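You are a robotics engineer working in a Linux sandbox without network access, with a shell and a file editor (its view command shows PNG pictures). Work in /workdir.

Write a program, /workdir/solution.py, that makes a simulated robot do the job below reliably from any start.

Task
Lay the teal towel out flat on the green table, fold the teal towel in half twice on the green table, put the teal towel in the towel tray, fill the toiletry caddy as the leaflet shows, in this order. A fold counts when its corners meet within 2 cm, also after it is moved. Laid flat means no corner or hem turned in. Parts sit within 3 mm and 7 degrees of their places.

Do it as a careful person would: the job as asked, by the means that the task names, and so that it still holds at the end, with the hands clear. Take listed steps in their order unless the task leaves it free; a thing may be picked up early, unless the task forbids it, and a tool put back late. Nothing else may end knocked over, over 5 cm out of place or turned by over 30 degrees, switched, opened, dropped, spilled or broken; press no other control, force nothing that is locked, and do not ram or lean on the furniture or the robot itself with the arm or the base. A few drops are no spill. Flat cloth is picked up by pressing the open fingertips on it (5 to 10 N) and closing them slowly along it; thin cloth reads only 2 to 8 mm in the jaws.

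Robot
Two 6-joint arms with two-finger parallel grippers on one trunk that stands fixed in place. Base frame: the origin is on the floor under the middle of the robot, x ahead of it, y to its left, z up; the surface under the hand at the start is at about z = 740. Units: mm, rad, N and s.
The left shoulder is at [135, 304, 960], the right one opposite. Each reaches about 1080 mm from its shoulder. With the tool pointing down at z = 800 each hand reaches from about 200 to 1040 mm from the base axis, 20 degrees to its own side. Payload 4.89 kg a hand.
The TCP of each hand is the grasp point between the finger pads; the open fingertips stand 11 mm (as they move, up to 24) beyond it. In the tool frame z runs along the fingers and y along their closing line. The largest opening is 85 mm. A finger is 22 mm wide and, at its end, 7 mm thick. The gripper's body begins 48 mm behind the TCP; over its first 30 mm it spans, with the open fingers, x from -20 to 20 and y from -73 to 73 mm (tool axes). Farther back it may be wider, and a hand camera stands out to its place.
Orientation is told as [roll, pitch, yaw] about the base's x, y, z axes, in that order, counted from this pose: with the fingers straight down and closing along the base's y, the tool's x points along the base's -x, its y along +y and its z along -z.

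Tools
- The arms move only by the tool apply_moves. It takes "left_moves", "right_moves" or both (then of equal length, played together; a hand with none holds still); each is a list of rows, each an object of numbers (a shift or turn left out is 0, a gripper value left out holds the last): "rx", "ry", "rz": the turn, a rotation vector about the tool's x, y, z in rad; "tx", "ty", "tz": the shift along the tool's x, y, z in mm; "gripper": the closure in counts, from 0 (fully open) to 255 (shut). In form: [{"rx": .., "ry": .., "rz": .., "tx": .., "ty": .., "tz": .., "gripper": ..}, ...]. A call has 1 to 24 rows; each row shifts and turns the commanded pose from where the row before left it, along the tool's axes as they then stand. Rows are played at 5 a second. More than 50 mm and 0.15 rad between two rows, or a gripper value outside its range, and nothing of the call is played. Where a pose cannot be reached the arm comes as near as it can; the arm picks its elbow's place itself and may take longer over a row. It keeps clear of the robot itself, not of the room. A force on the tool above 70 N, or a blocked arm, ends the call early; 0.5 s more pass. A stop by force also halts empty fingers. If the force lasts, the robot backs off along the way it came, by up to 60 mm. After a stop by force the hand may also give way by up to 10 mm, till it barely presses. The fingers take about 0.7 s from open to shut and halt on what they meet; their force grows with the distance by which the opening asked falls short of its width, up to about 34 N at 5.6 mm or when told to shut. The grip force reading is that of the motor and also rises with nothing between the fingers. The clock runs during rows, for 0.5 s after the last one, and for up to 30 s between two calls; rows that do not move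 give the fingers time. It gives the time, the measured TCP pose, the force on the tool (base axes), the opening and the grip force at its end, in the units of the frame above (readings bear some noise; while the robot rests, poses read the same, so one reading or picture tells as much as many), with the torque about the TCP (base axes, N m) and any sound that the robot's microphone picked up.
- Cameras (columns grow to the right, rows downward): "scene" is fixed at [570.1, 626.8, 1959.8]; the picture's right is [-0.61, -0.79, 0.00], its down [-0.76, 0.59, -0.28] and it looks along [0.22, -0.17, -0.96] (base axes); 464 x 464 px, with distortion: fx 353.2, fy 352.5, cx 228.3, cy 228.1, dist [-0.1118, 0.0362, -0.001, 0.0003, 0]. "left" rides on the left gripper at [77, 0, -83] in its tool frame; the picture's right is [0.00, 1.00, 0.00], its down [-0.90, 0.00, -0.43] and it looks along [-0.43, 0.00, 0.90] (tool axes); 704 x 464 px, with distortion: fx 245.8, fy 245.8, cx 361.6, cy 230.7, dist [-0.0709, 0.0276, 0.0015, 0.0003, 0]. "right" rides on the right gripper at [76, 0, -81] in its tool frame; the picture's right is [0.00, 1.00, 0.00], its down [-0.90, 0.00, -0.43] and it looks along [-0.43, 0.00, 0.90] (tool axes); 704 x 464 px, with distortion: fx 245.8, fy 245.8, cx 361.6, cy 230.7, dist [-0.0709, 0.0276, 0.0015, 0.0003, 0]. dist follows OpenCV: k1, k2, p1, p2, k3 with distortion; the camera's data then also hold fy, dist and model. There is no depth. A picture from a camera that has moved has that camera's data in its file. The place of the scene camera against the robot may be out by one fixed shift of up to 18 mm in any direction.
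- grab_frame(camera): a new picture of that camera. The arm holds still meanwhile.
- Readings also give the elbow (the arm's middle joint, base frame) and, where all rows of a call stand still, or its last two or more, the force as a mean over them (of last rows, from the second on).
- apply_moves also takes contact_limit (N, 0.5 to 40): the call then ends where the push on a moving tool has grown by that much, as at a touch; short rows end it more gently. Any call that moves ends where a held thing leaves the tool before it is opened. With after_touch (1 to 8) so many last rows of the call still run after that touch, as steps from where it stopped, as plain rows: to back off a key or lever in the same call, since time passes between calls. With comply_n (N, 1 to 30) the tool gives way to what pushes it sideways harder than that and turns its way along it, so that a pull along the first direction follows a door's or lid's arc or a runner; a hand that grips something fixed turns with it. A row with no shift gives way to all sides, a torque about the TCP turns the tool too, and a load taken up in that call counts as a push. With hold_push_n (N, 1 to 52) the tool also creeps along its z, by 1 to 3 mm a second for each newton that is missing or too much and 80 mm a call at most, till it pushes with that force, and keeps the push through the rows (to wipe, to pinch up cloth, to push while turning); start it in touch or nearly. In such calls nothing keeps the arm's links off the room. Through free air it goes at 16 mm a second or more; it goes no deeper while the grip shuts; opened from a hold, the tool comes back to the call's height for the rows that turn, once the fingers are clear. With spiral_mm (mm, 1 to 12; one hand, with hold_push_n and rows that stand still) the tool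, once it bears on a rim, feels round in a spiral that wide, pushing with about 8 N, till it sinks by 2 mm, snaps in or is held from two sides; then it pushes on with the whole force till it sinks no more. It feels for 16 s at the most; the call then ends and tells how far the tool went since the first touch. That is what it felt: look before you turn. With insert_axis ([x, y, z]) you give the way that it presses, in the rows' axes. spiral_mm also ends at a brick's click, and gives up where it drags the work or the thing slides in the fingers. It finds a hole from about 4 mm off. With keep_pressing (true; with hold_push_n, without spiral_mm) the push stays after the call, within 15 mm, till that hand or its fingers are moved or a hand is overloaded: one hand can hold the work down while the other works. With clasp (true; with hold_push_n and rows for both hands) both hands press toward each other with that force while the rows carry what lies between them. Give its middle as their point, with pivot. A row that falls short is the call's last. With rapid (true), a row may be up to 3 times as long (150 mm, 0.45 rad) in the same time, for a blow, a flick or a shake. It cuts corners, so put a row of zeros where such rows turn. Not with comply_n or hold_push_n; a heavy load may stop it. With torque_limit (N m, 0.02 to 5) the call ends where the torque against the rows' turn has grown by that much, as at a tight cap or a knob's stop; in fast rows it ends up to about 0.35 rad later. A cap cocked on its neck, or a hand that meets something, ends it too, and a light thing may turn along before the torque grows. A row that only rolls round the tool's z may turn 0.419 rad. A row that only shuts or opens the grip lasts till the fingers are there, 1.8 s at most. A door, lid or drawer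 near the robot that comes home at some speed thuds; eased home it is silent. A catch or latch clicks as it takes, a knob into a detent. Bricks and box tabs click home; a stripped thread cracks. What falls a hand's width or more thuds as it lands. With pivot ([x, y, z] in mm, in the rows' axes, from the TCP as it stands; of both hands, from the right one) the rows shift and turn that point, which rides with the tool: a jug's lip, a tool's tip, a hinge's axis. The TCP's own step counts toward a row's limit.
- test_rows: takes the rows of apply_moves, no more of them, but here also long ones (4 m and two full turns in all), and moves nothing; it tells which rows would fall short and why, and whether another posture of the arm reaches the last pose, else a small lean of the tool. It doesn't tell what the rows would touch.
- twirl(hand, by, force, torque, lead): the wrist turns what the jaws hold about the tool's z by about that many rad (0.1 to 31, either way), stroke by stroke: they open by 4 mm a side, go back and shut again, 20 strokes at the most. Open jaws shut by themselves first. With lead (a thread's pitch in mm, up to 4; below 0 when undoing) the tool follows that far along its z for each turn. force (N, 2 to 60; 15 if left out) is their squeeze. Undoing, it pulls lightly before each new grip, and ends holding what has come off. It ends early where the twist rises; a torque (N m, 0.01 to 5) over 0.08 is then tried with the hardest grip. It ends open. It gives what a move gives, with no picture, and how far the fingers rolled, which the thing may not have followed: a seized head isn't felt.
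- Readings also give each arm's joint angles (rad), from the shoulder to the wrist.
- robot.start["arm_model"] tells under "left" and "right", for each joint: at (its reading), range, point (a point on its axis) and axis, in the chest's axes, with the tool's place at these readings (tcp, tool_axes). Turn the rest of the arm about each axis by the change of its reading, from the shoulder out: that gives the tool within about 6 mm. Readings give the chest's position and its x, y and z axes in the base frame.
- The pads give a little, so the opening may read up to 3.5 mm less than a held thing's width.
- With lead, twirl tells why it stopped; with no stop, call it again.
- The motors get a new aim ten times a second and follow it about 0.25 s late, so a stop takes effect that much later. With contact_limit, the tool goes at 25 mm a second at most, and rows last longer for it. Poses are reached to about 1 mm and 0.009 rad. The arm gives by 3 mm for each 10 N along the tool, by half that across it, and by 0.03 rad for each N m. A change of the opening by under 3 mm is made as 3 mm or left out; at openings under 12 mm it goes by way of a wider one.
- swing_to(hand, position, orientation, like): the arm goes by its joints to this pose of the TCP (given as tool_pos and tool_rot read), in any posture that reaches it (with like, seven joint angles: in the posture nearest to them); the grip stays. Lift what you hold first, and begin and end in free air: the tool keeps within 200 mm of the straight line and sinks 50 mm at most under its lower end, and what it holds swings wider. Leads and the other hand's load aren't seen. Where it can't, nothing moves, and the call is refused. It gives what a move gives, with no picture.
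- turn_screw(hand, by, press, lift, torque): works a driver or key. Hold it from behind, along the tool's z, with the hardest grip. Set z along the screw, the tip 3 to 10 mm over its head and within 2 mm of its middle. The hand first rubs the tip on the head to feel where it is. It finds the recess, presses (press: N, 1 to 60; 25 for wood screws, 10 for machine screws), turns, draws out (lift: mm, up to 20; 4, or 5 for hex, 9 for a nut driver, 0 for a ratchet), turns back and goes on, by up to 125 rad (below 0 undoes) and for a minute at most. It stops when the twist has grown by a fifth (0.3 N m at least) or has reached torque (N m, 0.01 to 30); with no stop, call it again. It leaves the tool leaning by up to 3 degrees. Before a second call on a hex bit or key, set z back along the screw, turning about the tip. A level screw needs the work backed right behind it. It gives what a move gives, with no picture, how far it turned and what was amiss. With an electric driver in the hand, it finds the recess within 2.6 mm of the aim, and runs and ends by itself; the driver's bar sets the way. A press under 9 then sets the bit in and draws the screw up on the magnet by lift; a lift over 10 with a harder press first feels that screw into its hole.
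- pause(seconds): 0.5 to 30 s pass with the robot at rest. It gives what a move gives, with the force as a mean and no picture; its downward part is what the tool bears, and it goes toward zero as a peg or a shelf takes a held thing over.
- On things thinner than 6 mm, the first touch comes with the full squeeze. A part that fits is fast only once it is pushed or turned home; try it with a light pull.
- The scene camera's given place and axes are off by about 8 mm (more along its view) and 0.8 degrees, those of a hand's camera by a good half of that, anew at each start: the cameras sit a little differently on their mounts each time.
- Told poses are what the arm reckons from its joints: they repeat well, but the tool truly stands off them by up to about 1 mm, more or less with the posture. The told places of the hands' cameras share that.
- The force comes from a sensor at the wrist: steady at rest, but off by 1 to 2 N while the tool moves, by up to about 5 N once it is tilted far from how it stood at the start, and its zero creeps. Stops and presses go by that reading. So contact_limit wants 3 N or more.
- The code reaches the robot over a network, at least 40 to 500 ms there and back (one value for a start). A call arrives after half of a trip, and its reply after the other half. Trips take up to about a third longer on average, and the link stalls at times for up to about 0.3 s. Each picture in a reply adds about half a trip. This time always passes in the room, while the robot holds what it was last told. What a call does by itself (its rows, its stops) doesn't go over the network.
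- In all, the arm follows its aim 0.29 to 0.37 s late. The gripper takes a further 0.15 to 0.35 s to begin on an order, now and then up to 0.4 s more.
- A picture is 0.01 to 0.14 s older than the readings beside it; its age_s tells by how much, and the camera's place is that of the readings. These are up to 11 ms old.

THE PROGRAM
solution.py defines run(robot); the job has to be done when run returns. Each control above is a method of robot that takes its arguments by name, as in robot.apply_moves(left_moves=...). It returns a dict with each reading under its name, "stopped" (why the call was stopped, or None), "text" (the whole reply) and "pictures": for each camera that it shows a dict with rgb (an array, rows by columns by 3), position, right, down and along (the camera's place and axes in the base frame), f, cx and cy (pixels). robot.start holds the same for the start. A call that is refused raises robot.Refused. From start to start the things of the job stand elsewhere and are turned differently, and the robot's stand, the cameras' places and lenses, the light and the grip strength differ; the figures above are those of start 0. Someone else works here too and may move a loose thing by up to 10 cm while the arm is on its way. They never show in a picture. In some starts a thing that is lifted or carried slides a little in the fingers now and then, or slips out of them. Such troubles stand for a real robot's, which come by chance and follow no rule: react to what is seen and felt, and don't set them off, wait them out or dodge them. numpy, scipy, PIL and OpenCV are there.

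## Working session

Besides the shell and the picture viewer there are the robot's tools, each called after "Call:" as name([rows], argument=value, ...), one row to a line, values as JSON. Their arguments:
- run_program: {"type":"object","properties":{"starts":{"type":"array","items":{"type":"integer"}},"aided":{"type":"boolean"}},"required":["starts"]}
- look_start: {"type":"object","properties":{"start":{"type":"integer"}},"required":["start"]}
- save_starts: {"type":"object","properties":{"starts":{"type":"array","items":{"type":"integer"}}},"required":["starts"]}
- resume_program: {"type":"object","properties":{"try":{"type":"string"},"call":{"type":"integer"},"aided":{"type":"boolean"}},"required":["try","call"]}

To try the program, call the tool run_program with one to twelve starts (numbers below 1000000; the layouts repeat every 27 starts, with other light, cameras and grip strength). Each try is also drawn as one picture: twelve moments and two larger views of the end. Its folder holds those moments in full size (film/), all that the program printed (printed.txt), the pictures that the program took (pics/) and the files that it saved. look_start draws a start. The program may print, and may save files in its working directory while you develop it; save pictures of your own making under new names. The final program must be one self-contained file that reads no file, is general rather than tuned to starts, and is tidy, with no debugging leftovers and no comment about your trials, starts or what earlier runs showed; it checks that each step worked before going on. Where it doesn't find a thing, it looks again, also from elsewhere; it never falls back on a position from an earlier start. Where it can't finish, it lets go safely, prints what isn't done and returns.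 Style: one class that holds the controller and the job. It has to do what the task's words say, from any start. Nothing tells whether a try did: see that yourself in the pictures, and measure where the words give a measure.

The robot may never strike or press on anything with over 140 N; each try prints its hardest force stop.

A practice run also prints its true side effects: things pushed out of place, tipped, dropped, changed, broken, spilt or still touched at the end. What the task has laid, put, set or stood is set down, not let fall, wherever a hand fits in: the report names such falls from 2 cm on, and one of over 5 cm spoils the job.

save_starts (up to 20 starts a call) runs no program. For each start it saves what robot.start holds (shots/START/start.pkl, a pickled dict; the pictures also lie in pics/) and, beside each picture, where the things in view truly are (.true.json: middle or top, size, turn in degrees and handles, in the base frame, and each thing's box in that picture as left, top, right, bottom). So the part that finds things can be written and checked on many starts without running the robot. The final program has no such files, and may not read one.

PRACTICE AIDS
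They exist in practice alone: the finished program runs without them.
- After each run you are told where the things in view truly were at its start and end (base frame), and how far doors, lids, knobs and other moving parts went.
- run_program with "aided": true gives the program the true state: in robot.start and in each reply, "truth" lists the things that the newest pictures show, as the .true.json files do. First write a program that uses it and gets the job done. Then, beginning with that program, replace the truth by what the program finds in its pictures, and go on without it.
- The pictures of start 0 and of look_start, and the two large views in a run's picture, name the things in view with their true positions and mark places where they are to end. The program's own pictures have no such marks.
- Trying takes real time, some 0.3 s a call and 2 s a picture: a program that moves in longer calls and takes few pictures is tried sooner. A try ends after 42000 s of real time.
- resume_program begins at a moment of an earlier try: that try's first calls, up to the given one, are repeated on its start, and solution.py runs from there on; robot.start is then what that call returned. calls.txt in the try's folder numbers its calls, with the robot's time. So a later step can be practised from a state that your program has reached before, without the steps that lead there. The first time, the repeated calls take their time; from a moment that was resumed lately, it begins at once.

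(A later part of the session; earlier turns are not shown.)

```bash
cd /workdir; wc -l src/*.py dev/*; cat src/00_head.py src/10_motion.py
```

```text
   348 src/00_head.py
    72 src/10_motion.py
   149 src/20_see.py
   517 src/30_towel.py
    46 src/35_job.py
   341 src/40_caddy.py
     4 src/90_run.py
   131 dev/base.py
     2 dev/build.sh
    17 dev/cal021.pkl
    32 dev/e1.py
    49 dev/e10.py
    41 dev/e11.py
    42 dev/e12.py
    62 dev/e13.py
    71 dev/e14.py
    31 dev/e15.py
    57 dev/e16.py
    38 dev/e17.py
    25 dev/e18.py
    22 dev/e19.py
    25 dev/e2.py
    27 dev/e3.py
    14 dev/e4.py
    29 dev/e5.py
    24 dev/e6.py
    33 dev/e7.py
    10 dev/e8.py
    31 dev/e9.py
    21 dev/f1.py
    20 dev/fold1stat.py
    20 dev/foldstat.py
    26 dev/lab1.py
    17 dev/lab2.py
    19 dev/labels.py
    12 dev/lane.py
     4 dev/last.sh
    19 dev/lay.py
    24 dev/lay2.py
    10 dev/layouts.py
     6 dev/leaf.py
    16 dev/leaf2.py
     2 dev/lg.sh
    13 dev/map.py
    12 dev/mk.py
     5 dev/mkx.py
    69 dev/mock.py
    12 dev/mont.py
    24 dev/ortho.py
    27 dev/pinchstat.py
    14 dev/r1.py
     4 dev/r2.py
    11 dev/r3.py
     7 dev/r4.py
    27 dev/r5.py
    11 dev/reachtab.py
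    19 dev/replay.py
    36 dev/rx.py
    14 dev/sheet.py
    15 dev/stack.py
    14 dev/t1.py
    52 dev/tail1.py
    92 dev/tail2.py
    34 dev/tails.py
    19 dev/tailt.py
    10 dev/tailv.py
    16 dev/tray2.py
     9 dev/traytab.py
   121 dev/v1.py
    30 dev/v2.py
    23 dev/v3.py
    51 dev/v4.py
    14 dev/v5.py
    19 dev/vis.py
    33 dev/x1.py
  3363 total
"""Lay a towel flat, fold it twice, put it in its tray and fill a toiletry caddy.

Lengths are in mm and angles in rad. Towel work is planned in table coordinates (u, v):
u runs along the near edge toward the tray, v runs into the table from that edge.
"""
import itertools
import math
from collections import namedtuple

import cv2
import numpy as np
from scipy import ndimage, optimize
from scipy.spatial.transform import Rotation

PI = math.pi
UP = np.array([0.0, 0.0, 1.0])

# Robot
HANDS = ('left', 'right')
TOOL_DOWN = np.diag([-1.0, 1.0, -1.0])
ARM_BASE = {'left': np.array([60.0, 420.0, 960.0]), 'right': np.array([60.0, -420.0, 960.0])}
MAX_STRETCH = 812.0
MAX_WRIST = 2.9
NEAREST_WRIST = 342.0
TIP = 24.0
HAND_HULL = np.array([(sign * x, side * y, z) for sign in (-1, 1) for side in (-1, 1) for x, y, z in (
    (11, 25, TIP), (11, 45, -15), (20, 0, -48), (20, 40, -48), (20, 73, -48), (42, 25, -78))] + [(95, -22, -70), (95, 22, -70), (60, 0, -70)])

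# Colours as log(R/G), log(B/G), log(G), each relative to the table top
PALETTE = {
    'table': (0, 0, -.1), 'teal': (-.39, .11, -.4), 'board': (.23, -.11, -.1), 'wood': (.33, -.28, 0),
    'dark wood': (.38, -.38, -.8), 'white': (.12, .1, .3), 'grey': (.1, .05, -.5), 'green': (-.27, -.24, -.45),
    'pink': (.53, .22, -.3), 'blue': (-.33, .5, -.5), 'orange': (.6, -.62, -.3), 'lavender': (.24, .38, 0),
    'yellow': (.27, -1, .1), 'terracotta': (.52, -.15, -.25), 'brown': (.41, -.13, -.68)}

# Towel and tray
TOWEL_WIDTH = 295.0
TOWEL_LENGTH = 410.0
LAYER = 5.0
INSET = 16.0
OVERHANG = 27.0
FOLDED_SIZES = {1: (208.0, 304.0), 2: (151.0, 208.0)}
WHOLE_LANE = (-20, 230), 420, 1
TRAY_INSIDE = (228.0, 288.0)
TRAY_HEIGHT = 28.0
MAP_PITCH = 1.5
MAP = np.stack(np.meshgrid(np.arange(-360, 640, MAP_PITCH), np.arange(-90, 600, MAP_PITCH)), -1)

# inward: the direction that halves the corner; flaw: how far it is from a sharp right angle between straight edges
Corner = namedtuple('Corner', 'point inward flaw')
Shape = namedtuple('Shape', 'line corners area')

# Caddy: x runs from the leaflet's left to its right, y from front to back
BOARD_HEIGHT = 9.0
CADDY_SIZE = (200.0, 122.0)
CADDY_HEIGHT = 20.0
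POCKET_DEPTH = 10.0
POCKET_PLAY = 1.2
BOTTLE_WIDTH = 30.0
BOTTLE_BODY = 62.0
LABEL_HALF_ANGLE = 1.34

# top: diameter or sides of the top face; foot: the same of what enters a pocket;
# hold: how far the fingertips reach down from the top; seat: height of the foot over the pocket's floor
Part = namedtuple('Part', 'name colour top foot height hold place seat')
PARTS = (
    Part('shampoo', 'green', (22,), (30,), 77, 12, (-72, 35), 0),
    Part('conditioner', 'pink', (22,), (30,), 77, 12, (-24, 35), 0),
    Part('shower gel', 'blue', (22,), (30,), 77, 12, (24, 35), 0),
    Part('body lotion', 'orange', (22,), (30,), 77, 12, (72, 35), 0),
    Part('lip balm tin', 'yellow', (34,), (34,), 23, 8, (72, -27), 0),
    Part('cotton bud pot', 'terracotta', (40,), (40,), 50, 18, (14, -27), 0),
    Part('soap dish', 'white', (58, 46), (58, 46), 20, 6.5, (-60, -27), 0),
    Part('pot lid', 'brown', (42,), None, 17, 7, (14, -27), 43),
    Part('soap', 'lavender', (44, 32), None, 15.5, 4.5, (-60, -27), 12.5))
BOTTLES = PARTS[:4]


# ---------------------------------------------------------------- geometry

def wrap(angle, period=2 * PI):
    return (angle + period / 2) % period - period / 2


def unit(angle):
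    return np.stack([np.cos(angle), np.sin(angle)], -1)


def bearing(vector):
    return math.atan2(vector[1], vector[0])


def norm(vectors):
    return np.linalg.norm(vectors, axis=-1)


def turned(points, angle):
    cos, sin = math.cos(angle), math.sin(angle)
    return np.asarray(points, float) @ np.array([[cos, sin], [-sin, cos]])


def placed(spot, points):
    """Points given in the axes of a spot (x, y, turn), in the axes that the spot is given in."""
    return spot[:2] + turned(points, spot[2])


def raised(points, z):
    points = np.asarray(points, float)
    return np.concatenate([points, np.broadcast_to(z, points.shape[:-1])[..., None]], -1)


def grid(centre, half, pitch):
    steps = np.arange(-half, half + pitch / 2, pitch)
    return np.stack(np.meshgrid(steps, steps), -1) + centre


def outline(size, count=32):
    """Points and outward normals of a circle (one size) or a rectangle (two), about the origin."""
    if len(size) == 1:
        normals = unit(np.arange(count) * 2 * PI / count)
        return normals * size[0] / 2, normals
    normals = np.repeat(unit(np.arange(4) * PI / 2), count // 4, 0)
    sideways = np.tile(np.linspace(-.7, .7, count // 4), 4)[:, None] * turned(normals, PI / 2)
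    return (normals + sideways) * size / 2, normals


def outside(points, size):
    """How far points lie outside a circle or rectangle about the origin; negative within."""
    if len(size) == 1:
        return norm(points) - size[0] / 2
    return (np.abs(points) - np.divide(size, 2)).max(-1)


def fingertip(opening):
    """How far the fingertips stand beyond the TCP."""
    return np.interp(opening, (23, 44, 58, 85), (24.3, 22.4, 19.8, 11.4))


def attitude(yaw, lean=(0, 0)):
    """Tool axes for a yaw and a lean (a level vector: where the fingers tilt to, and by how much)."""
    turn = Rotation.from_rotvec([lean[1], -lean[0], 0]) * Rotation.from_rotvec([0, 0, yaw])
    return turn.as_matrix() @ TOOL_DOWN


def posture(hand, position, axes):
    """Stretch of the arm, the bearing of its first joint and the turn of its last one for a tool pose."""
    wrist = position - 242 * axes[:, 2] - ARM_BASE[hand]
    radius = math.sqrt(max(wrist[0] ** 2 + wrist[1] ** 2 - 134 ** 2, 1))
    swing = bearing(wrist) + math.atan2(134, radius) * (1 if hand == 'left' else -1)
    ahead = raised(unit(swing), 0)
    link = np.cross(axes[:, 2], np.cross(UP, ahead))
    link /= norm(link)
    turn = math.atan2(np.cross(link, axes[:, 0]) @ axes[:, 2], -link @ axes[:, 0])
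    return math.hypot(radius - 100 * link @ ahead, wrist[2] - 100 * link[2]), swing, turn


def coordinates(hand, position, axes):
    """A pose as position, yaw and lean, the yaw unwrapped so that blending stays in the wrist's range."""
    level = norm(axes[:2, 2])
    lean = axes[:2, 2] * math.atan2(level, -axes[2, 2]) / max(level, 1e-9)
    spin = (attitude(0, lean) @ TOOL_DOWN).T @ axes @ TOOL_DOWN
    yaw = sum(posture(hand, position, axes)[1:])
    return np.r_[position, yaw + wrap(bearing(spin[:, 0]) - yaw), lean]


def azimuth(hand, point):
    return bearing(point[:2] - ARM_BASE[hand][:2])


def distance(hand, point):
    return norm(point[..., :2] - ARM_BASE[hand][:2])


def within_reach(hand, position, axes):
    """The pose, drawn toward the arm's base as far as the arm's length asks."""
    while posture(hand, position, axes)[0] > MAX_STRETCH + 2 and distance(hand, position) > 300:
        position = position - raised(2 * unit(azimuth(hand, position)), 0)
    return position, axes


def aim(hand, tip, yaw, toward, lean=0.0):
    """The pose with the fingertips at a point that leans toward a bearing no more than it has to."""
    for lean in np.arange(lean, max(lean + .01, 1.3), .02):
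        axes = attitude(yaw, lean * unit(toward))
        position = tip - TIP * axes[:, 2]
        if posture(hand, position, axes)[0] < MAX_STRETCH:
            break
    return position, axes


def outward(hand, tip, lean=0.0, roll=0.0):
    """The pose that reaches farthest: leaning away from the arm's base, the camera on top unless rolled."""
    for aside in np.arange(.08, .5, .02):
        toward = azimuth(hand, tip) + (-aside if hand == 'left' else aside)
        pose = aim(hand, tip, toward + PI + roll, toward, lean)
        if abs(posture(hand, *pose)[2]) < MAX_WRIST + .04:
            break
    return pose


# ---------------------------------------------------------------- pictures

def remounted(view, error):
    """The view with its camera shifted and turned by a mount error, in the camera's own axes."""
    position, axes = view['told']
    return dict(view, position=position + error[:3] @ axes, axes=Rotation.from_rotvec(error[3:]).as_matrix() @ axes)


def project(view, points):
    local = (points - view['position']) @ view['axes'].T
    depth = np.maximum(local[..., 2], 1e-3)
    x, y = local[..., 0] / depth, local[..., 1] / depth
    k1, k2, p1, p2, k3 = view['dist']
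    r2 = x * x + y * y
    gain = 1 + k1 * r2 + k2 * r2 ** 2 + k3 * r2 ** 3
    pixels = np.stack([view['cx'] + view['f'] * (x * gain + 2 * p1 * x * y + p2 * (r2 + 2 * x * x)),
                       view['cy'] + view['fy'] * (y * gain + 2 * p2 * x * y + p1 * (r2 + 2 * y * y))], -1)
    return np.where(r2[..., None] < 4, pixels, -1e4)


def sample(view, image, points):
    """An image's values where points (rows by columns by 3) appear; NaN where they are out of sight."""
    return cv2.remap(image, project(view, points).astype(np.float32), None, cv2.INTER_LINEAR,
                     borderMode=cv2.BORDER_CONSTANT, borderValue=(np.nan,) * 4)


def share(views, colours, points):
    """In what share of the views that see them the points have one of these colours."""
    wanted = [list(PALETTE).index(colour) for colour in colours]
    seen = np.array([sample(view, np.where(view['hidden'], np.nan, np.isin(view['label'], wanted)).astype(np.float32),
                            points) for view in views])
    return np.nansum(seen, 0) / np.maximum(np.isfinite(seen).sum(0), 1)


def find_edges(view, points, normals, reach, rising):
    """Search across an outline for its edge; gives which points have one, its pixels and its pixel normals."""
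    steps = np.arange(-reach - .5, reach + .6, .25)
    profiles = sample(view, view['contrast'], points[:, None] + steps[:, None] * normals[:, None])
    slopes = ndimage.gaussian_filter1d(np.nan_to_num(profiles), 2, axis=1, order=1, mode='nearest') * 4
    strength = slopes[..., 0] if rising else norm(slopes)
    rows, best = np.arange(len(points)), strength[:, 2:-2].argmax(1) + 2
    before, peak, after = (strength[rows, best + shift] for shift in (-1, 0, 1))
    found = np.isfinite(profiles).all((1, 2)) & (peak >= np.maximum(before, after)) & (peak > (2 if rising else 5))
    offsets = steps[best] + .125 * np.clip((before - after) / (before - 2 * peak + after - 1e-9), -1, 1)
    edge = (points + offsets[:, None] * normals)[found]
    pixels = project(view, edge)
    across = turned(project(view, edge + .1 * np.cross(normals[found], UP)) - pixels, PI / 2)
    return found, pixels, across / norm(across)[:, None]


def fit_outline(views, model, guess, slack, reaches, rising=False, far_side=False, mount=False):
    """Fit model(parameters) -> (points, normals) to the edges in the views.

    slack holds each parameter's expected spread about the guess. With mount, the last six parameters
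    are the camera's mount error. Gives the parameters and the share of the outline that agrees.
    """
    def cameras(x):
        return [remounted(view, x[-6:]) for view in views] if mount else views

    def misses(x):
        points = model(x)[0]
        return np.concatenate([((project(view, points[used]) - pixels) * across).sum(1)
                               for view, (used, pixels, across) in zip(cameras(x), edges)])

    fitted = guess = np.array(guess, float)
    for reach in reaches:
        points, normals = model(fitted)
        edges, sought = [], 0
        for view in cameras(fitted):
            sight = points - view['position']
            facing = (sight * normals).sum(1) > -.08 * norm(sight) if far_side else np.ones(len(points), bool)
            used = np.flatnonzero(facing & np.isfinite(sample(view, view['contrast'], points[None])[0, :, 0]))
            if len(used):
                found, pixels, across = find_edges(view, points[used], normals[used], reach, rising)
                edges.append((used[found], pixels, across))
            else:
                edges.append((used, np.zeros((0, 2)), np.zeros((0, 2))))
            sought += len(used)
        fitted = optimize.least_squares(lambda x: np.r_[misses(x), (x - guess) / slack * .3], fitted, x_scale=slack,
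                                        loss='cauchy', f_scale=reach / 3).x
    return fitted, (np.abs(misses(fitted)) < .7).sum() / max(sought, 24)


def flat_model(points, normals):
    """Model of a level outline with the parameters x, y, z, yaw."""
    return lambda x: (raised(turned(points, x[3]) + x[:2], x[2]), raised(turned(normals, x[3]), 0))


def match(area, size, pitch):
    """For each cell, how well an area fills a circle or rectangle there and ends around it, and at what yaw."""
    cells = grid(0, pitch * math.ceil((norm(size) / 2 + 7) / pitch), pitch)
    yaws = np.arange(0, PI, PI / 24) if len(size) == 2 else [0.0]
    scores = []
    for yaw in yaws:
        gap = outside(turned(cells, -yaw), size)
        within, around = gap < -1, (gap > 1.5) & (gap < 6)
        scores.append(cv2.filter2D(area, -1, within / within.sum() - around / around.sum(), borderType=cv2.BORDER_CONSTANT))
    return np.max(scores, 0), np.asarray(yaws)[np.argmax(scores, 0)]


def largest(mask):
    labels, count = ndimage.label(mask)
    return labels == np.bincount(labels[mask]).argmax() if count else mask


def lowest_tips(mask, points):
    """The downward tips of the largest patch in a mask over an upright grid of points, its rows rising."""
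    mask = largest(ndimage.binary_opening(mask))
    rows = ndimage.gaussian_filter1d(np.where(mask.any(0), mask.argmax(0), len(mask)).astype(float), .7)
    tips = np.flatnonzero((rows == ndimage.minimum_filter1d(rows, 21)) & (rows < rows.min() + 50) & mask.any(0))
    return [points[mask[:, column].argmax(), column] for column in tips]


def crossing(one, other):
    """Where two rays, each given by its start and a point near its target, pass each other, and by how much they miss."""
    (a, along_a), (b, along_b) = ((start, through - start) for start, through in (one, other))
    spans = np.linalg.lstsq(np.c_[along_a, -along_b], b - a, rcond=None)[0].clip(.7, 1.3)
    a, b = a + spans[0] * along_a, b + spans[1] * along_b
    return (a + b) / 2, norm(a - b)


def straight_line(points):
    """A point on the line through some points, its direction from the first to the last, and their scatter."""
    centre = points.mean(0)
    _, spread, axes = np.linalg.svd(points - centre, full_matrices=False)
    return centre, axes[0] * np.sign(axes[0] @ (points[-1] - points[0])), spread[1] / math.sqrt(len(points))


def trace(mask):
    """The outline, the convex corners and the area of the largest patch in a mask over MAP."""
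    mask = largest(ndimage.binary_opening(mask))
    if mask.sum() < 1500:
        return None
    columns, rows = max(cv2.findContours(mask.astype(np.uint8), cv2.RETR_EXTERNAL, cv2.CHAIN_APPROX_NONE)[0], key=len)[:, 0].T
    line = ndimage.gaussian_filter1d(MAP[rows, columns], 1, axis=0, mode='wrap')
    run = np.cumsum(norm(line - np.roll(line, 1, 0)))
    line = np.stack([np.interp(np.arange(0, run[-1], 2), run, axis, period=run[-1]) for axis in line.T], -1)
    before, after = line - np.roll(line, 9, 0), np.roll(line, -9, 0) - line
    bend = np.arctan2((turned(before, -PI / 2) * after).sum(1), (before * after).sum(1))
    corners = []
    for index in np.flatnonzero((bend > .8) & (bend == ndimage.maximum_filter1d(bend, 19, mode='wrap'))):
        (a, along_a, rough_a), (b, along_b, rough_b) = (
            straight_line(line[(index + side * np.arange(4, 24)) % len(line)]) for side in (-1, 1))
        point = a + along_a * np.linalg.lstsq(np.c_[along_a, -along_b], b - a, rcond=None)[0][0]
        blunt = norm(line - point).min()
        flaw = 12 * abs(along_a @ along_b) + 3 * (rough_a + rough_b) + blunt
        corners.append(Corner(point if blunt < 10 else line[index], unit(bearing(along_a + along_b)), flaw))
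    return Shape(line, corners, cv2.contourArea(line.astype(np.float32)))


class Housekeeper:
    """Controls the robot and does the job."""

    def __init__(self, robot):
        self.robot = robot
        self.reading = robot.start
        self.mount = {camera: np.zeros(6) for camera in (*HANDS, 'scene')}
        self.tints = dict.fromkeys(self.mount, (0, np.float32([-.13, -.1, 5.2])))
        self.table_z = 740.0
        self.origin = self.heading = self.board = self.caddy = None
        self.towel_view = WHOLE_LANE
        self.clearance = np.full(MAP.shape[:2], 999.0)
        self.last_seen = {}
        self.seated = set()

    # ------------------------------------------------------------ moving

    def pose(self, hand):
        rotation = Rotation.from_euler('xyz', self.reading[hand + '_tool_rot'])
        return np.array(self.reading[hand + '_tool_pos'], float), rotation.as_matrix() @ TOOL_DOWN

    def opening(self, hand):
        return self.reading[hand + '_opening']

    def play(self, rows, **options):
        """Play rows, given by hand, as far as they are in reach; False if a call was stopped."""
        for first in range(0, len(next(iter(rows.values()))), 24):
            moves = {hand + '_moves': rows[hand][first:first + 24] for hand in rows}
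            self.reading = self.robot.apply_moves(**moves, **options)
            if self.reading['stopped'] or 'out of reach' in self.reading['text']:
                break
        return not self.reading['stopped']

    def move(self, *stations, step=45.0, opening=None, rest=1, **options):
        """Go through stations, each a dict of hand: (position, axes); False if the hands did not get there."""
        rows = {hand: [] for hand in stations[0]}
        at = {hand: self.pose(hand) for hand in rows}
        grip = {} if opening is None else {'gripper': round((85 - opening) * 3)}
        for station in stations:
            legs = {hand: (coordinates(hand, *at[hand]), coordinates(hand, *within_reach(hand, *station[hand]))) for hand in rows}
            count = max(math.ceil(max(norm(b[:3] - a[:3]) / step, norm(b[3:] - a[3:]) / .14, .1)) for a, b in legs.values())
            for hand, (a, b) in legs.items():
                for blend in np.linspace(a, b, count + 1)[1:]:
                    position, axes = at[hand]
                    at[hand] = blend[:3], attitude(blend[3], blend[4:])
                    change = np.r_[(blend[:3] - position) @ axes, Rotation.from_matrix(axes.T @ at[hand][1]).as_rotvec()]
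                    rows[hand].append(dict(zip(('tx', 'ty', 'tz', 'rx', 'ry', 'rz'), change.tolist()), **grip))
        return (self.play({hand: rows[hand] + [{}] * rest for hand in rows}, **options)
                and all(norm(self.pose(hand)[0] - at[hand][0]) < 50 for hand in rows))

    def shift(self, hands, offset, **options):
        return self.move({hand: (self.pose(hand)[0] + offset, self.pose(hand)[1]) for hand in hands}, **options)

    def set_fingers(self, hands, opening):
        self.play({hand: [{'gripper': round((85 - opening) * 3)}] for hand in hands})

    def go(self, position, axes, **options):
        return self.move({'left': (position, axes)}, **options)

    def park(self, hand):
        """Raise a hand and take it back beside the robot."""
        position, axes = self.pose(hand)
        home = raised(ARM_BASE[hand][:2] + (380, 100 if hand == 'left' else 0), self.table_z + 330)
        inward = (home - position) * (1, 1, 0) * .1
        self.move({hand: (raised((position + inward)[:2], max(position[2], self.table_z + 220)), axes)},
                  {hand: (home, attitude(0 if hand == 'left' else 1.5))}, opening=85, rest=0)

    def can_turn_to(self, xy, yaw):
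        """Whether the left wrist reaches this yaw with the tool upright."""
        return abs(posture('left', raised(xy, 900), attitude(yaw))[2]) < MAX_WRIST
```

```bash
cd /workdir; cat src/20_see.py
```

```text
    # ------------------------------------------------------------ looking

    def world(self, uv, height=0.0):
        """Base-frame points from table coordinates and a height over the table."""
        return raised(self.origin + turned(np.multiply(uv, (1, -1)), self.heading), self.table_z + np.asarray(height))

    def on_table(self, points):
        return turned(np.asarray(points)[..., :2] - self.origin, -self.heading) * (1, -1)

    def look(self, camera='left', load=None):
        picture = self.robot.grab_frame(camera=camera)['pictures'][camera]
        told = picture['position'], np.array([picture['right'], picture['down'], picture['along']])
        view = remounted(dict(picture, told=told), self.mount[camera])
        view['hidden'] = self.gripper_mask(camera, view, load)
        rgb = cv2.GaussianBlur(picture['rgb'].astype(np.float32), (0, 0), .7)
        tint = np.log(rgb + 6) @ np.float32([[1, 0, 0], [-1, -1, 1], [0, 1, 0]])
        tint -= self.table_tint(camera, view, tint)
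        view['label'] = np.argmin([norm((tint - np.float32(colour)) * np.float32([1, 1, .22])) for colour in PALETTE.values()], 0)
        tint[view['hidden']] = rgb[view['hidden']] = np.nan
        view['tint'] = tint
        view['contrast'] = rgb @ np.float32([[1, .3, 1, 0], [0, .3, -1, -1], [-.5, .3, 0, 1]])
        return view

    def table_tint(self, camera, view, tint):
        """The commonest greenish tint at the table's height, from the camera's widest view so far."""
        seen = sample(view, tint, raised(grid((900, 200), 1100, 30), self.table_z)).reshape(-1, 3)
        seen = seen[(seen[:, 0] + seen[:, 1] < -.07) & (np.abs(seen[:, 0] - seen[:, 1]) < .4) & (seen[:, 2] > 4.6)]
        alike = norm(seen[:, None, :2] - seen[:, :2]) < .035
        if len(seen) and alike.sum(1).max() > self.tints[camera][0]:
            self.tints[camera] = alike.sum(1).max(), np.median(seen[alike[alike.sum(1).argmax()]], 0)
        return self.tints[camera][1]

    def gripper_mask(self, camera, view, load):
        """The pixels of a hand's camera that its own fingers and palm hide, and a part that it holds."""
        mask = np.zeros(view['rgb'].shape[:2], np.uint8)
        if camera in HANDS:
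            position, axes = self.pose(camera)
            margin = 2 if self.mount[camera].any() else 8
            inner, tip = self.opening(camera) / 2, fingertip(self.opening(camera))
            finger = np.array([(inner - margin, tip + margin), (inner + 10 + margin, tip + margin),
                               (inner - margin, tip - 45), (inner + 40 + margin, tip - 46), (85, -62), (25, -62)])
            bodies = [[(x, y, z) for y, z in profile for x in (-12 - margin, 14 + margin)]
                      for profile in (finger, finger * (-1, 1), [(-45, -46), (45, -46), (-45, -62), (45, -62)])]
            if load:
                rim = outline([norm(load.foot or load.top) + 6])[0]
                bodies.append(np.vstack([raised(rim, tip - load.hold + depth) for depth in (-4, load.height + 4)]))
            for body in bodies:
                pixels = project(view, position + body @ axes.T)
                cv2.fillConvexPoly(mask, cv2.convexHull(pixels[pixels[:, 0] > -5e3].astype(np.int32)), 1)
        return mask > 0

    def look_at(self, target, span, turn, lean=0.0, hand='left'):
        """A picture from a hand a span away from a target; turn is the wrist's, lean is away from the camera."""
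        yaw = azimuth(hand, target) + (.2 if hand == 'left' else -.2) + turn
        axes = attitude(yaw, -lean * unit(yaw + PI * (abs(turn) < 2)))
        position = target - axes @ (np.array([-.2, 0, .98]) * span + (77, 0, -83))
        self.move({hand: (position, axes)}, opening=85, rest=2)
        return self.look(hand)

    def find_table(self):
        """Set table coordinates from the scene camera."""
        for _ in range(3):
            for hand in HANDS:
                self.park(hand)
            view = self.look('scene')
            cells = grid((900, 200), 1100, 5)
            tint = sample(view, view['tint'], raised(cells, self.table_z))
            top = largest(ndimage.binary_opening((norm(tint[..., :2]) < .06) & (np.abs(tint[..., 2]) < .6), iterations=2))
            if not top.any():
                continue
            centre, sides, degrees = cv2.minAreaRect(cells[top].astype(np.float32))
            if min(sides) > 500:
                inward = math.radians(degrees + 90 * (sides[0] > sides[1]))
                inward += PI * (unit(inward) @ centre < 0)
                self.heading = wrap(inward + PI / 2)
                self.origin = centre - unit(inward) * min(sides) / 2
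                return view
        raise RuntimeError('the table was not found')

    def table_patch(self, view, side):
        """The middle of the wooden thing that stands on one side of the table's near half (+1: toward u)."""
        cells = grid((side * 330, 310), 300, 5)
        wooden = share([view], ('board', 'wood', 'dark wood', 'orange'), self.world(cells, 10)) > .5
        labels, count = ndimage.label(ndimage.binary_opening(ndimage.binary_closing(wooden, iterations=2), iterations=4))
        if not count:
            return np.array([side * 330.0, 210.0])
        return cells[labels == np.bincount(labels[labels > 0]).argmax()].mean(0)

    # ------------------------------------------------------------ the caddy's place, and the camera's

    def caddy_outline(self):
        """Edges of the caddy's top that are in the open, with normals that point onto the wood."""
        points, normals = outline(CADDY_SIZE, 48)
        edges = [(points, -normals)]
        for part in PARTS:
            if part.foot and part not in self.seated:
                points, normals = outline(np.add(part.foot, POCKET_PLAY))
                edges.append((points + part.place, normals))
        return tuple(np.vstack(column) for column in zip(*edges))

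    def search_caddy(self, view):
        """The caddy's rough x, y, z, yaw in one view, wherever and however it stands."""
        top = self.table_z + BOARD_HEIGHT + CADDY_HEIGHT
        cells = grid(view['position'][:2], 360, 2)
        slopes = np.gradient(sample(view, view['contrast'], raised(cells, top))[..., 0])[::-1]
        slopes = [cv2.GaussianBlur(np.nan_to_num(slope / (np.hypot(*slopes) + 4)), (0, 0), 1) for slope in slopes]
        points, normals = self.caddy_outline()
        best = -1, None
        for yaw in np.arange(-PI, PI, PI / 60):
            columns, rows = np.round(turned(points, yaw) / 2).astype(int).T + 60
            score = 0
            for slope, weights in zip(slopes, turned(normals, yaw).T):
                kernel = np.zeros((121, 121), np.float32)
                np.add.at(kernel, (rows, columns), weights / len(points))
                score = score + cv2.filter2D(slope, -1, kernel, borderType=cv2.BORDER_CONSTANT)
            if score.max() > best[0]:
                best = score.max(), np.r_[cells.reshape(-1, 2)[score.argmax()], top, yaw]
        return best[1]

    def calibrate(self, hand):
        """Look at the caddy from several sides, and fit its place together with the hand camera's mount error."""
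        model = flat_model(*self.caddy_outline())
        for offset in ((0, 60), (0, 160), (-120, 60), (0, -40)):
            view = self.look_at(self.world(self.board + offset), 330, PI / 2, hand=hand)
            caddy, agreement = fit_outline([view], model, self.search_caddy(view), (9, 9, 9, .1), (5, 3, 2), rising=True)
            if agreement < .5:
                continue
            views = [view] + [self.look_at(caddy[:3], 210, turn, lean, hand)
                              for turn, lean in ((2.5, 0), (.5, 0), (.5, .5), (-1.3, .5), (-1.7, 0))]
            fitted, agreement = fit_outline(views, model, np.r_[caddy, np.zeros(6)], (9, 9, 9, .1, 9, 9, 9, .02, .02, .02),
                                            (9, 9, 5, 3, 2, 1.5), rising=True, mount=True)
            if agreement > .6:
                self.caddy, self.mount[hand] = fitted[:4], fitted[4:]
                self.table_z = self.caddy[2] - CADDY_HEIGHT - BOARD_HEIGHT
                return
        raise RuntimeError('the caddy was not found')

    def track_caddy(self, views):
        """Update the caddy's place from views of it; False if it is not to be seen."""
        model = flat_model(*self.caddy_outline())
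        for search in (False, True):
            guess = self.search_caddy(views[-1]) if search else self.caddy.copy()
            guess[2] = self.table_z + BOARD_HEIGHT + CADDY_HEIGHT
            fitted, agreement = fit_outline(views, model, guess, (5, 5, .005, .05), (3, 2, 1.2), rising=True)
            if agreement > .4:
                self.caddy = fitted
                return True
        return False
```

```bash
cd /workdir; sed -n 1,270p src/30_towel.py
```

```text
    # ------------------------------------------------------------ seeing the towel

    def overview(self, centre, span=420, spread=70):
        """Two pictures from above a point of the table, their long side across the table."""
        views = []
        for side in (-1, 1):
            target = self.world(centre + np.array([side * spread, 0]))
            turn = wrap(self.heading - azimuth('left', target) - .2)
            if posture('left', *self.pose('left'))[2] < turn - PI / 2 and turn > .4:
                turn -= PI
            views.append(self.look_at(target, span, turn))
        return views

    def find_edge(self):
        """Set the table's near edge exactly, from the left hand's camera."""
        for centre in ((0, 130), (0, 60), (0, 220)):
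            views = self.overview(np.array(centre), 330)
            top = largest(ndimage.binary_opening(share(views, ('table', 'teal'), self.world(MAP)) > .5, iterations=2))
            edge = MAP[top.argmax(0), np.arange(MAP.shape[1])]
            edge = edge[(np.abs(edge[:, 0]) < 200) & (np.abs(edge[:, 1]) < 80)]
            if len(edge) > 150:
                du, dv, u, v = cv2.fitLine(edge.astype(np.float32), cv2.DIST_HUBER, 0, .01, .01).ravel()
                self.origin, self.heading = self.world((0, v - u * dv / du - .7))[:2], self.heading - math.atan(dv / du)
                return
        raise RuntimeError("the table's edge was not found")

    def see_towel(self, centre, span, layers):
        """The towel's shape; also notes what else takes up room on the table."""
        self.withdraw()
        for offset in ((0, 0), (0, -60), (260, 0), (-160, 0)):
            views = self.overview(np.add(centre, offset), span)
            bare, teal = (share(views, colours, self.world(MAP, layers * LAYER - 2)) for colours in (('table', 'grey'), ('teal',)))
            other = share(views, set(PALETTE) - {'table', 'grey', 'teal'}, self.world(MAP))
            taken = ndimage.binary_opening(((self.clearance < 0) & (bare < .4)) | (other > .6), iterations=2) & (MAP[..., 1] > 8)
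            self.clearance = MAP_PITCH * (ndimage.distance_transform_edt(~taken) - ndimage.distance_transform_edt(taken))
            shape = trace(teal > .55)
            if shape:
                return shape
        raise RuntimeError('the towel was not found')

    def corner_near(self, views, point, within, layers=1):
        """The towel's corner that lies next to a point."""
        shape = trace(share(views, ['teal'], self.world(MAP, layers * LAYER - 2)) > .55)
        corners = [corner for corner in (shape.corners if shape else []) if norm(corner.point - point) < within]
        if not corners:
            raise RuntimeError('a corner of the towel is not where it should be')
        return min(corners, key=lambda corner: corner.flaw + norm(corner.point - point) / 6), shape

    @staticmethod
    def rectangle(shape):
        """The shape's corners nearest to those of the box around it: near and far toward -u, near and far toward u."""
        box = cv2.boxPoints(cv2.minAreaRect(shape.line.astype(np.float32)))
        box = [box[(box @ way).argmax()] for way in ((-1, -1), (-1, 1), (1, -1), (1, 1))]
        return [min(shape.corners + [Corner(point, None, 99)], key=lambda corner: norm(corner.point - point) + 40 * (corner.flaw == 99))
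                for point in box]

    def is_flat(self, shape):
        a, b, c, d = corners = self.rectangle(shape)
        sides = np.array([norm(one.point - other.point) for one, other in ((a, c), (b, d), (a, b), (c, d))])
        return (max(corner.flaw for corner in corners) < 13 and shape.area > .965 * TOWEL_WIDTH * TOWEL_LENGTH
                and np.abs(sides - np.repeat([TOWEL_WIDTH, TOWEL_LENGTH], 2)).max() < 14
                and shape.line[:, 1].min() > 2 and self.room(shape.line).min() > -6)

    @staticmethod
    def is_folded(shape, folds, slack):
        """Whether the outline is a full rectangle of the size after so many folds; a layer that is out of place enlarges it."""
        sides = np.sort(cv2.minAreaRect(shape.line.astype(np.float32))[1])
        excess = sides - FOLDED_SIZES[folds]
        return excess.max() < slack and excess.min() > -8 - slack and shape.area > (.9 - slack / 150) * sides.prod()

    # ------------------------------------------------------------ room on the table

    def room(self, points):
        """The distance from points of the table to the nearest thing on it other than the towel."""
        cells = np.round((points - MAP[0, 0]) / MAP_PITCH).astype(int).clip(0, np.subtract(MAP.shape[1::-1], 1))
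        return self.clearance[cells[..., 1], cells[..., 0]]

    def fits(self, pose, margin=8):
        """Whether a hand at this pose keeps clear of the things on the table; the leaflet at the back is tall."""
        hull = pose[0] + HAND_HULL @ pose[1].T
        points = self.on_table(hull)
        exposed = (hull[:, 2] < self.table_z + TRAY_HEIGHT + margin) | (points[:, 1] > 490)
        return (self.room(points[exposed]).min() > margin
                and all(self.gap_to_others(None, point[None, :2], point[2] - margin) > margin for point in hull))

    def choose_spot(self, size, nearest, farthest, merit, turns=np.linspace(-.12, .12, 9)):
        """Where to draw a cloth of some size onto the table, by free room and by merit(at).

        The spot is its near corner toward -u and its turn; at(x, y) gives a point of the cloth for all spots.
        """
        u, v, turn = (axis.ravel() for axis in np.meshgrid(np.arange(-260, -60, 3.0), np.arange(nearest, farthest, 6.0), turns))
        corners = np.c_[u, v + size[0] * np.maximum(-turn, 0)]

        def at(x, y):
            return corners + x * unit(turn) + y * unit(turn + PI / 2)

        rim = [at(x, y) for x in (0, size[0]) for y in np.arange(size[1], -farthest, -12)]
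        rim += [at(x, size[1]) for x in np.arange(0, size[0], 20)]
        room = self.room(np.array(rim)).min(0)
        best = (np.minimum(room, 24) + 6 * np.minimum(room - 7, 0) + merit(at) - 50 * np.abs(turn)).argmax()
        return np.r_[corners[best], turn[best]]

    def strain(self, hand, points, easy):
        """How far points of the table lie beyond a distance from an arm's base."""
        return np.maximum(distance(hand, self.world(points)) - easy, 0)

    def flat_spot(self):
        return self.choose_spot((TOWEL_WIDTH, TOWEL_LENGTH + 8), 28, 50, lambda at: (
            at(0, 0)[:, 1] / 30 - (self.strain('right', at(INSET, 0), 990) / 20) ** 2
            - (self.strain('left', at(TOWEL_WIDTH - INSET, 385), 1020) / 20) ** 2))

    def ease_of_side_grip(self, grips):
        """How well the right hand can pinch at these points of the table, by room for it and by its reach."""
        tall = np.array([self.on_table(pose) for pose, _ in self.last_seen.values() if pose[2] > self.table_z + 45] + [(0, 1e4)])
        gap = outside(tall - grips[:, None] + (32, 0), (110, 70)).min(1) - 15
        return 2 * np.minimum(gap, 14) + 2 * np.minimum(self.room(grips), 44) - self.strain('right', grips, 975) ** 2 / 40

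    def fold_spot(self):
        """Where to make the first fold, so that the right hand can take its side edge for the second."""
        return self.choose_spot((TOWEL_WIDTH + 6, 240), 14, 15, lambda at: (
            self.ease_of_side_grip(at(16, 172) - at(0, 0) * (0, 1) - (0, OVERHANG)) - at(0, 0)[:, 1] / 6))

    def lane_edge(self, depth):
        """The least u at which cloth can be laid on the table, from its near edge to some depth."""
        return self.choose_spot((210, depth), 30, 31, lambda at: -at(0, 0)[:, 0] / 5, [0])[0]

    # ------------------------------------------------------------ handling cloth

    def tip(self, hand):
        """A hand's fingertips as u, v and height over the table."""
        position, axes = self.pose(hand)
        tip = position + TIP * axes[:, 2]
        return np.r_[self.on_table(tip), tip[2] - self.table_z]

    def has_cloth(self, hand):
        return 1.2 < self.opening(hand) < 20

    def square(self, right, left, height, back=0.0, lean=.2, roll=0.0):
        """Both hands at two points, closing across the table or turned back from that; the right one may be rolled on."""
        tip = self.world(left, height)
        for more in np.arange(0, .6, .02):
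            pose = aim('left', tip, self.heading + PI + back + more, azimuth('left', tip))
            if -MAX_WRIST < posture('left', *pose)[2] < 1:
                break
        return {'right': outward('right', self.world(right, height), lean, back * .94 + roll), 'left': pose}

    def withdraw(self):
        """Take the empty right hand out of the way, at first straight back from the other arm."""
        position, axes = self.pose('right')
        if self.tip('right')[0] > -550 and not self.has_cloth('right'):
            back = raised(position[:2] - 70 * unit(azimuth('right', position)), max(position[2], self.table_z + 185))
            self.move({'right': (back, axes)}, {'right': outward('right', self.world((-620, 330), 300), .5)}, rest=0)

    def carry(self, *stations, **options):
        arrived = self.move(*stations, **options)
        if not all(map(self.has_cloth, stations[0])) or 'left the tool' in (self.reading['stopped'] or ''):
            raise RuntimeError('the towel slipped from the fingers')
        if not arrived:
            raise RuntimeError('an arm was held up')

    def span(self):
        return norm(self.tip('left') - self.tip('right'))

    def tauten(self, hand, station):
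        """Draw one hand toward its pose in a station till the cloth between the hands is taut; gives their distance."""
        self.move({hand: station[hand]}, step=5, contact_limit=3.5)
        return self.span()

    def pinch(self, poses, opening=35, corner=None, heap=22, creep=0.0):
        """Pinch up cloth at poses, given by hand, whose fingertips are on the table, if a corner is still there."""
        def lifted(height):
            return {hand: (position + (height + 11 * norm(axes[:2, 2])) * UP, axes) for hand, (position, axes) in poses.items()}

        if not self.move(lifted(130), opening=opening, rest=2):
            raise RuntimeError('an arm was held up')
        if corner is not None:
            self.corner_near([self.look()], corner, 9)
        self.move(lifted(heap + 8), step=30)
        for hand in poses:
            self.move({hand: lifted(-6)[hand]}, step=5, contact_limit=4, rest=0)
            if self.tip(hand)[2] > heap:
                raise RuntimeError('the fingers met something other than the towel')
        if creep:
            self.shift(poses, raised(creep * unit(self.heading), 0), hold_push_n=7)
        closing = [{'gripper': round(count)} for count in (*np.linspace((85 - opening) * 3, 210, 5), 255)]
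        self.play({hand: closing + [{}] * 3 for hand in poses}, hold_push_n=7)
        if not all(map(self.has_cloth, poses)):
            raise RuntimeError('the fingers did not catch the towel')

    def let_go(self, hands, opening=45):
        self.set_fingers(hands, opening)
        self.shift(hands, 90 * UP, step=25, rest=0)

    def put_down(self):
        """Lay whatever cloth the hands hold along the free lane, and let go."""
        hands = [hand for hand in HANDS if self.has_cloth(hand)]
        if all(self.tip(hand)[2] < 62 for hand in hands):
            hands = []
        for hand in HANDS:
            if hand not in hands:
                self.set_fingers([hand], 45)
                self.shift([hand], max(150 - self.tip(hand)[2], 0) * UP, step=25, rest=0)
        if hands == ['right']:
            self.park('left')
        self.withdraw()
        if hands:
            width = min(self.span(), 200) * (len(hands) - 1)
            u = self.flat_spot()[0] + (TOWEL_WIDTH - width) / 2
            u -= self.strain('right', (u, 140), 1030) * ('right' in hands)
            start, height = self.tip(hands[0])[1], self.tip(hands[0])[2]
            path = [self.square((u, v), (u + width, v), z)
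                    for v, z in ((start, max(height, 200)), (110, 550), (120, 490), (320, 280), (400, 30))]
            self.move(*({hand: station[hand] for hand in hands} for station in path), step=25)
            self.let_go(hands)

    def end_grips(self, right, left, offset=0, height=0, lean=0.0):
        """The hands' poses for holding the two corners of the near end."""
        end = np.r_[right, bearing(left - right)]
        return self.square(*placed(end, [(INSET, 10), (norm(left - right) - INSET, 10)]) + (0, offset), height, -end[2], lean)

    def take_end(self, right, left):
        """Pinch up the two corners of the near end; gives the distance between the hands."""
        self.pinch(self.end_grips(right, left), corner=left)
        lean = norm(self.pose('right')[1][:2, 2])
        self.carry(self.end_grips(right, left, 25, 80, .2), self.end_grips(right, left, 10, 280, .2), step=35, rest=0)
        return norm(left - right) - 2 * INSET + 8 * lean

    def drape(self, spot, width):
        """Hang the towel beyond the near edge and start drawing it over that edge toward a spot.

        Without a width between the hands, it is found by drawing them apart. Gives held(y, height):
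        the hands' poses that keep the towel straight, y counted from the spot.
        """
        def held(y, height):
            grips = placed(spot, [(TOWEL_WIDTH - INSET - width, y + lead), (TOWEL_WIDTH - INSET, y)])
            return self.square(*grips, height, -spot[2], roll=0 if known else PI / 2)

        lead, edge = 0, -placed(spot, (TOWEL_WIDTH / 2, 0))[1]
        known, width = width, width or self.span()
        self.carry(held(edge - 85, 425), step=30, rest=2)
        if not known:
            width = 285
            width = self.tauten('right', held(edge - 85, 425)) - 6
        self.carry(*(held(edge + y, height) for y, height in ((-85, 300), (-45, 245), (15, 165), (215, 105))), step=30, rest=2)
        across = np.arange(TOWEL_WIDTH - 90, TOWEL_WIDTH + 60)
        points = placed(spot, np.stack(np.meshgrid(across, edge + np.arange(25, 45, 4)), -1))
        covered = share([self.look()], ['teal'], self.world(points, 10)).mean(0) > .5
        if covered.any():
            lead = np.clip(width * (across[covered].max() - TOWEL_WIDTH) / 200, -45, 45)
        return held

    # ------------------------------------------------------------ laying the towel flat

    def free_end(self, shape):
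        """The right and the left corner of a short edge that faces the robot within reach, if there is one."""
        ends = []
        for right, left in itertools.permutations(shape.corners, 2):
            edge = left.point - right.point
            if (shape.area > .6 * TOWEL_WIDTH * TOWEL_LENGTH and -25 < norm(edge) - TOWEL_WIDTH < 15 and edge[0] > .85 * norm(edge)
                    and max(left.flaw, right.flaw) < 14 and (left.inward + right.inward)[1] > 1 and min(left.point[1], right.point[1]) > 1
                    and not self.strain('right', right.point, 1050) and not self.strain('left', left.point, 960)
                    and all(self.fits(pose, 0) for pose in self.end_grips(right.point, left.point).values())):
                ends.append((left.flaw + right.flaw, len(ends), (right.point, left.point)))
        return min(ends)[2] if ends else None

    def spread(self, width=None):
        """Draw the towel that both hands hold by a short edge out over the table, and let go."""
        held = self.drape(self.flat_spot(), width)
        self.carry(held(340, 55), held(386, 12), step=25, rest=2)
```

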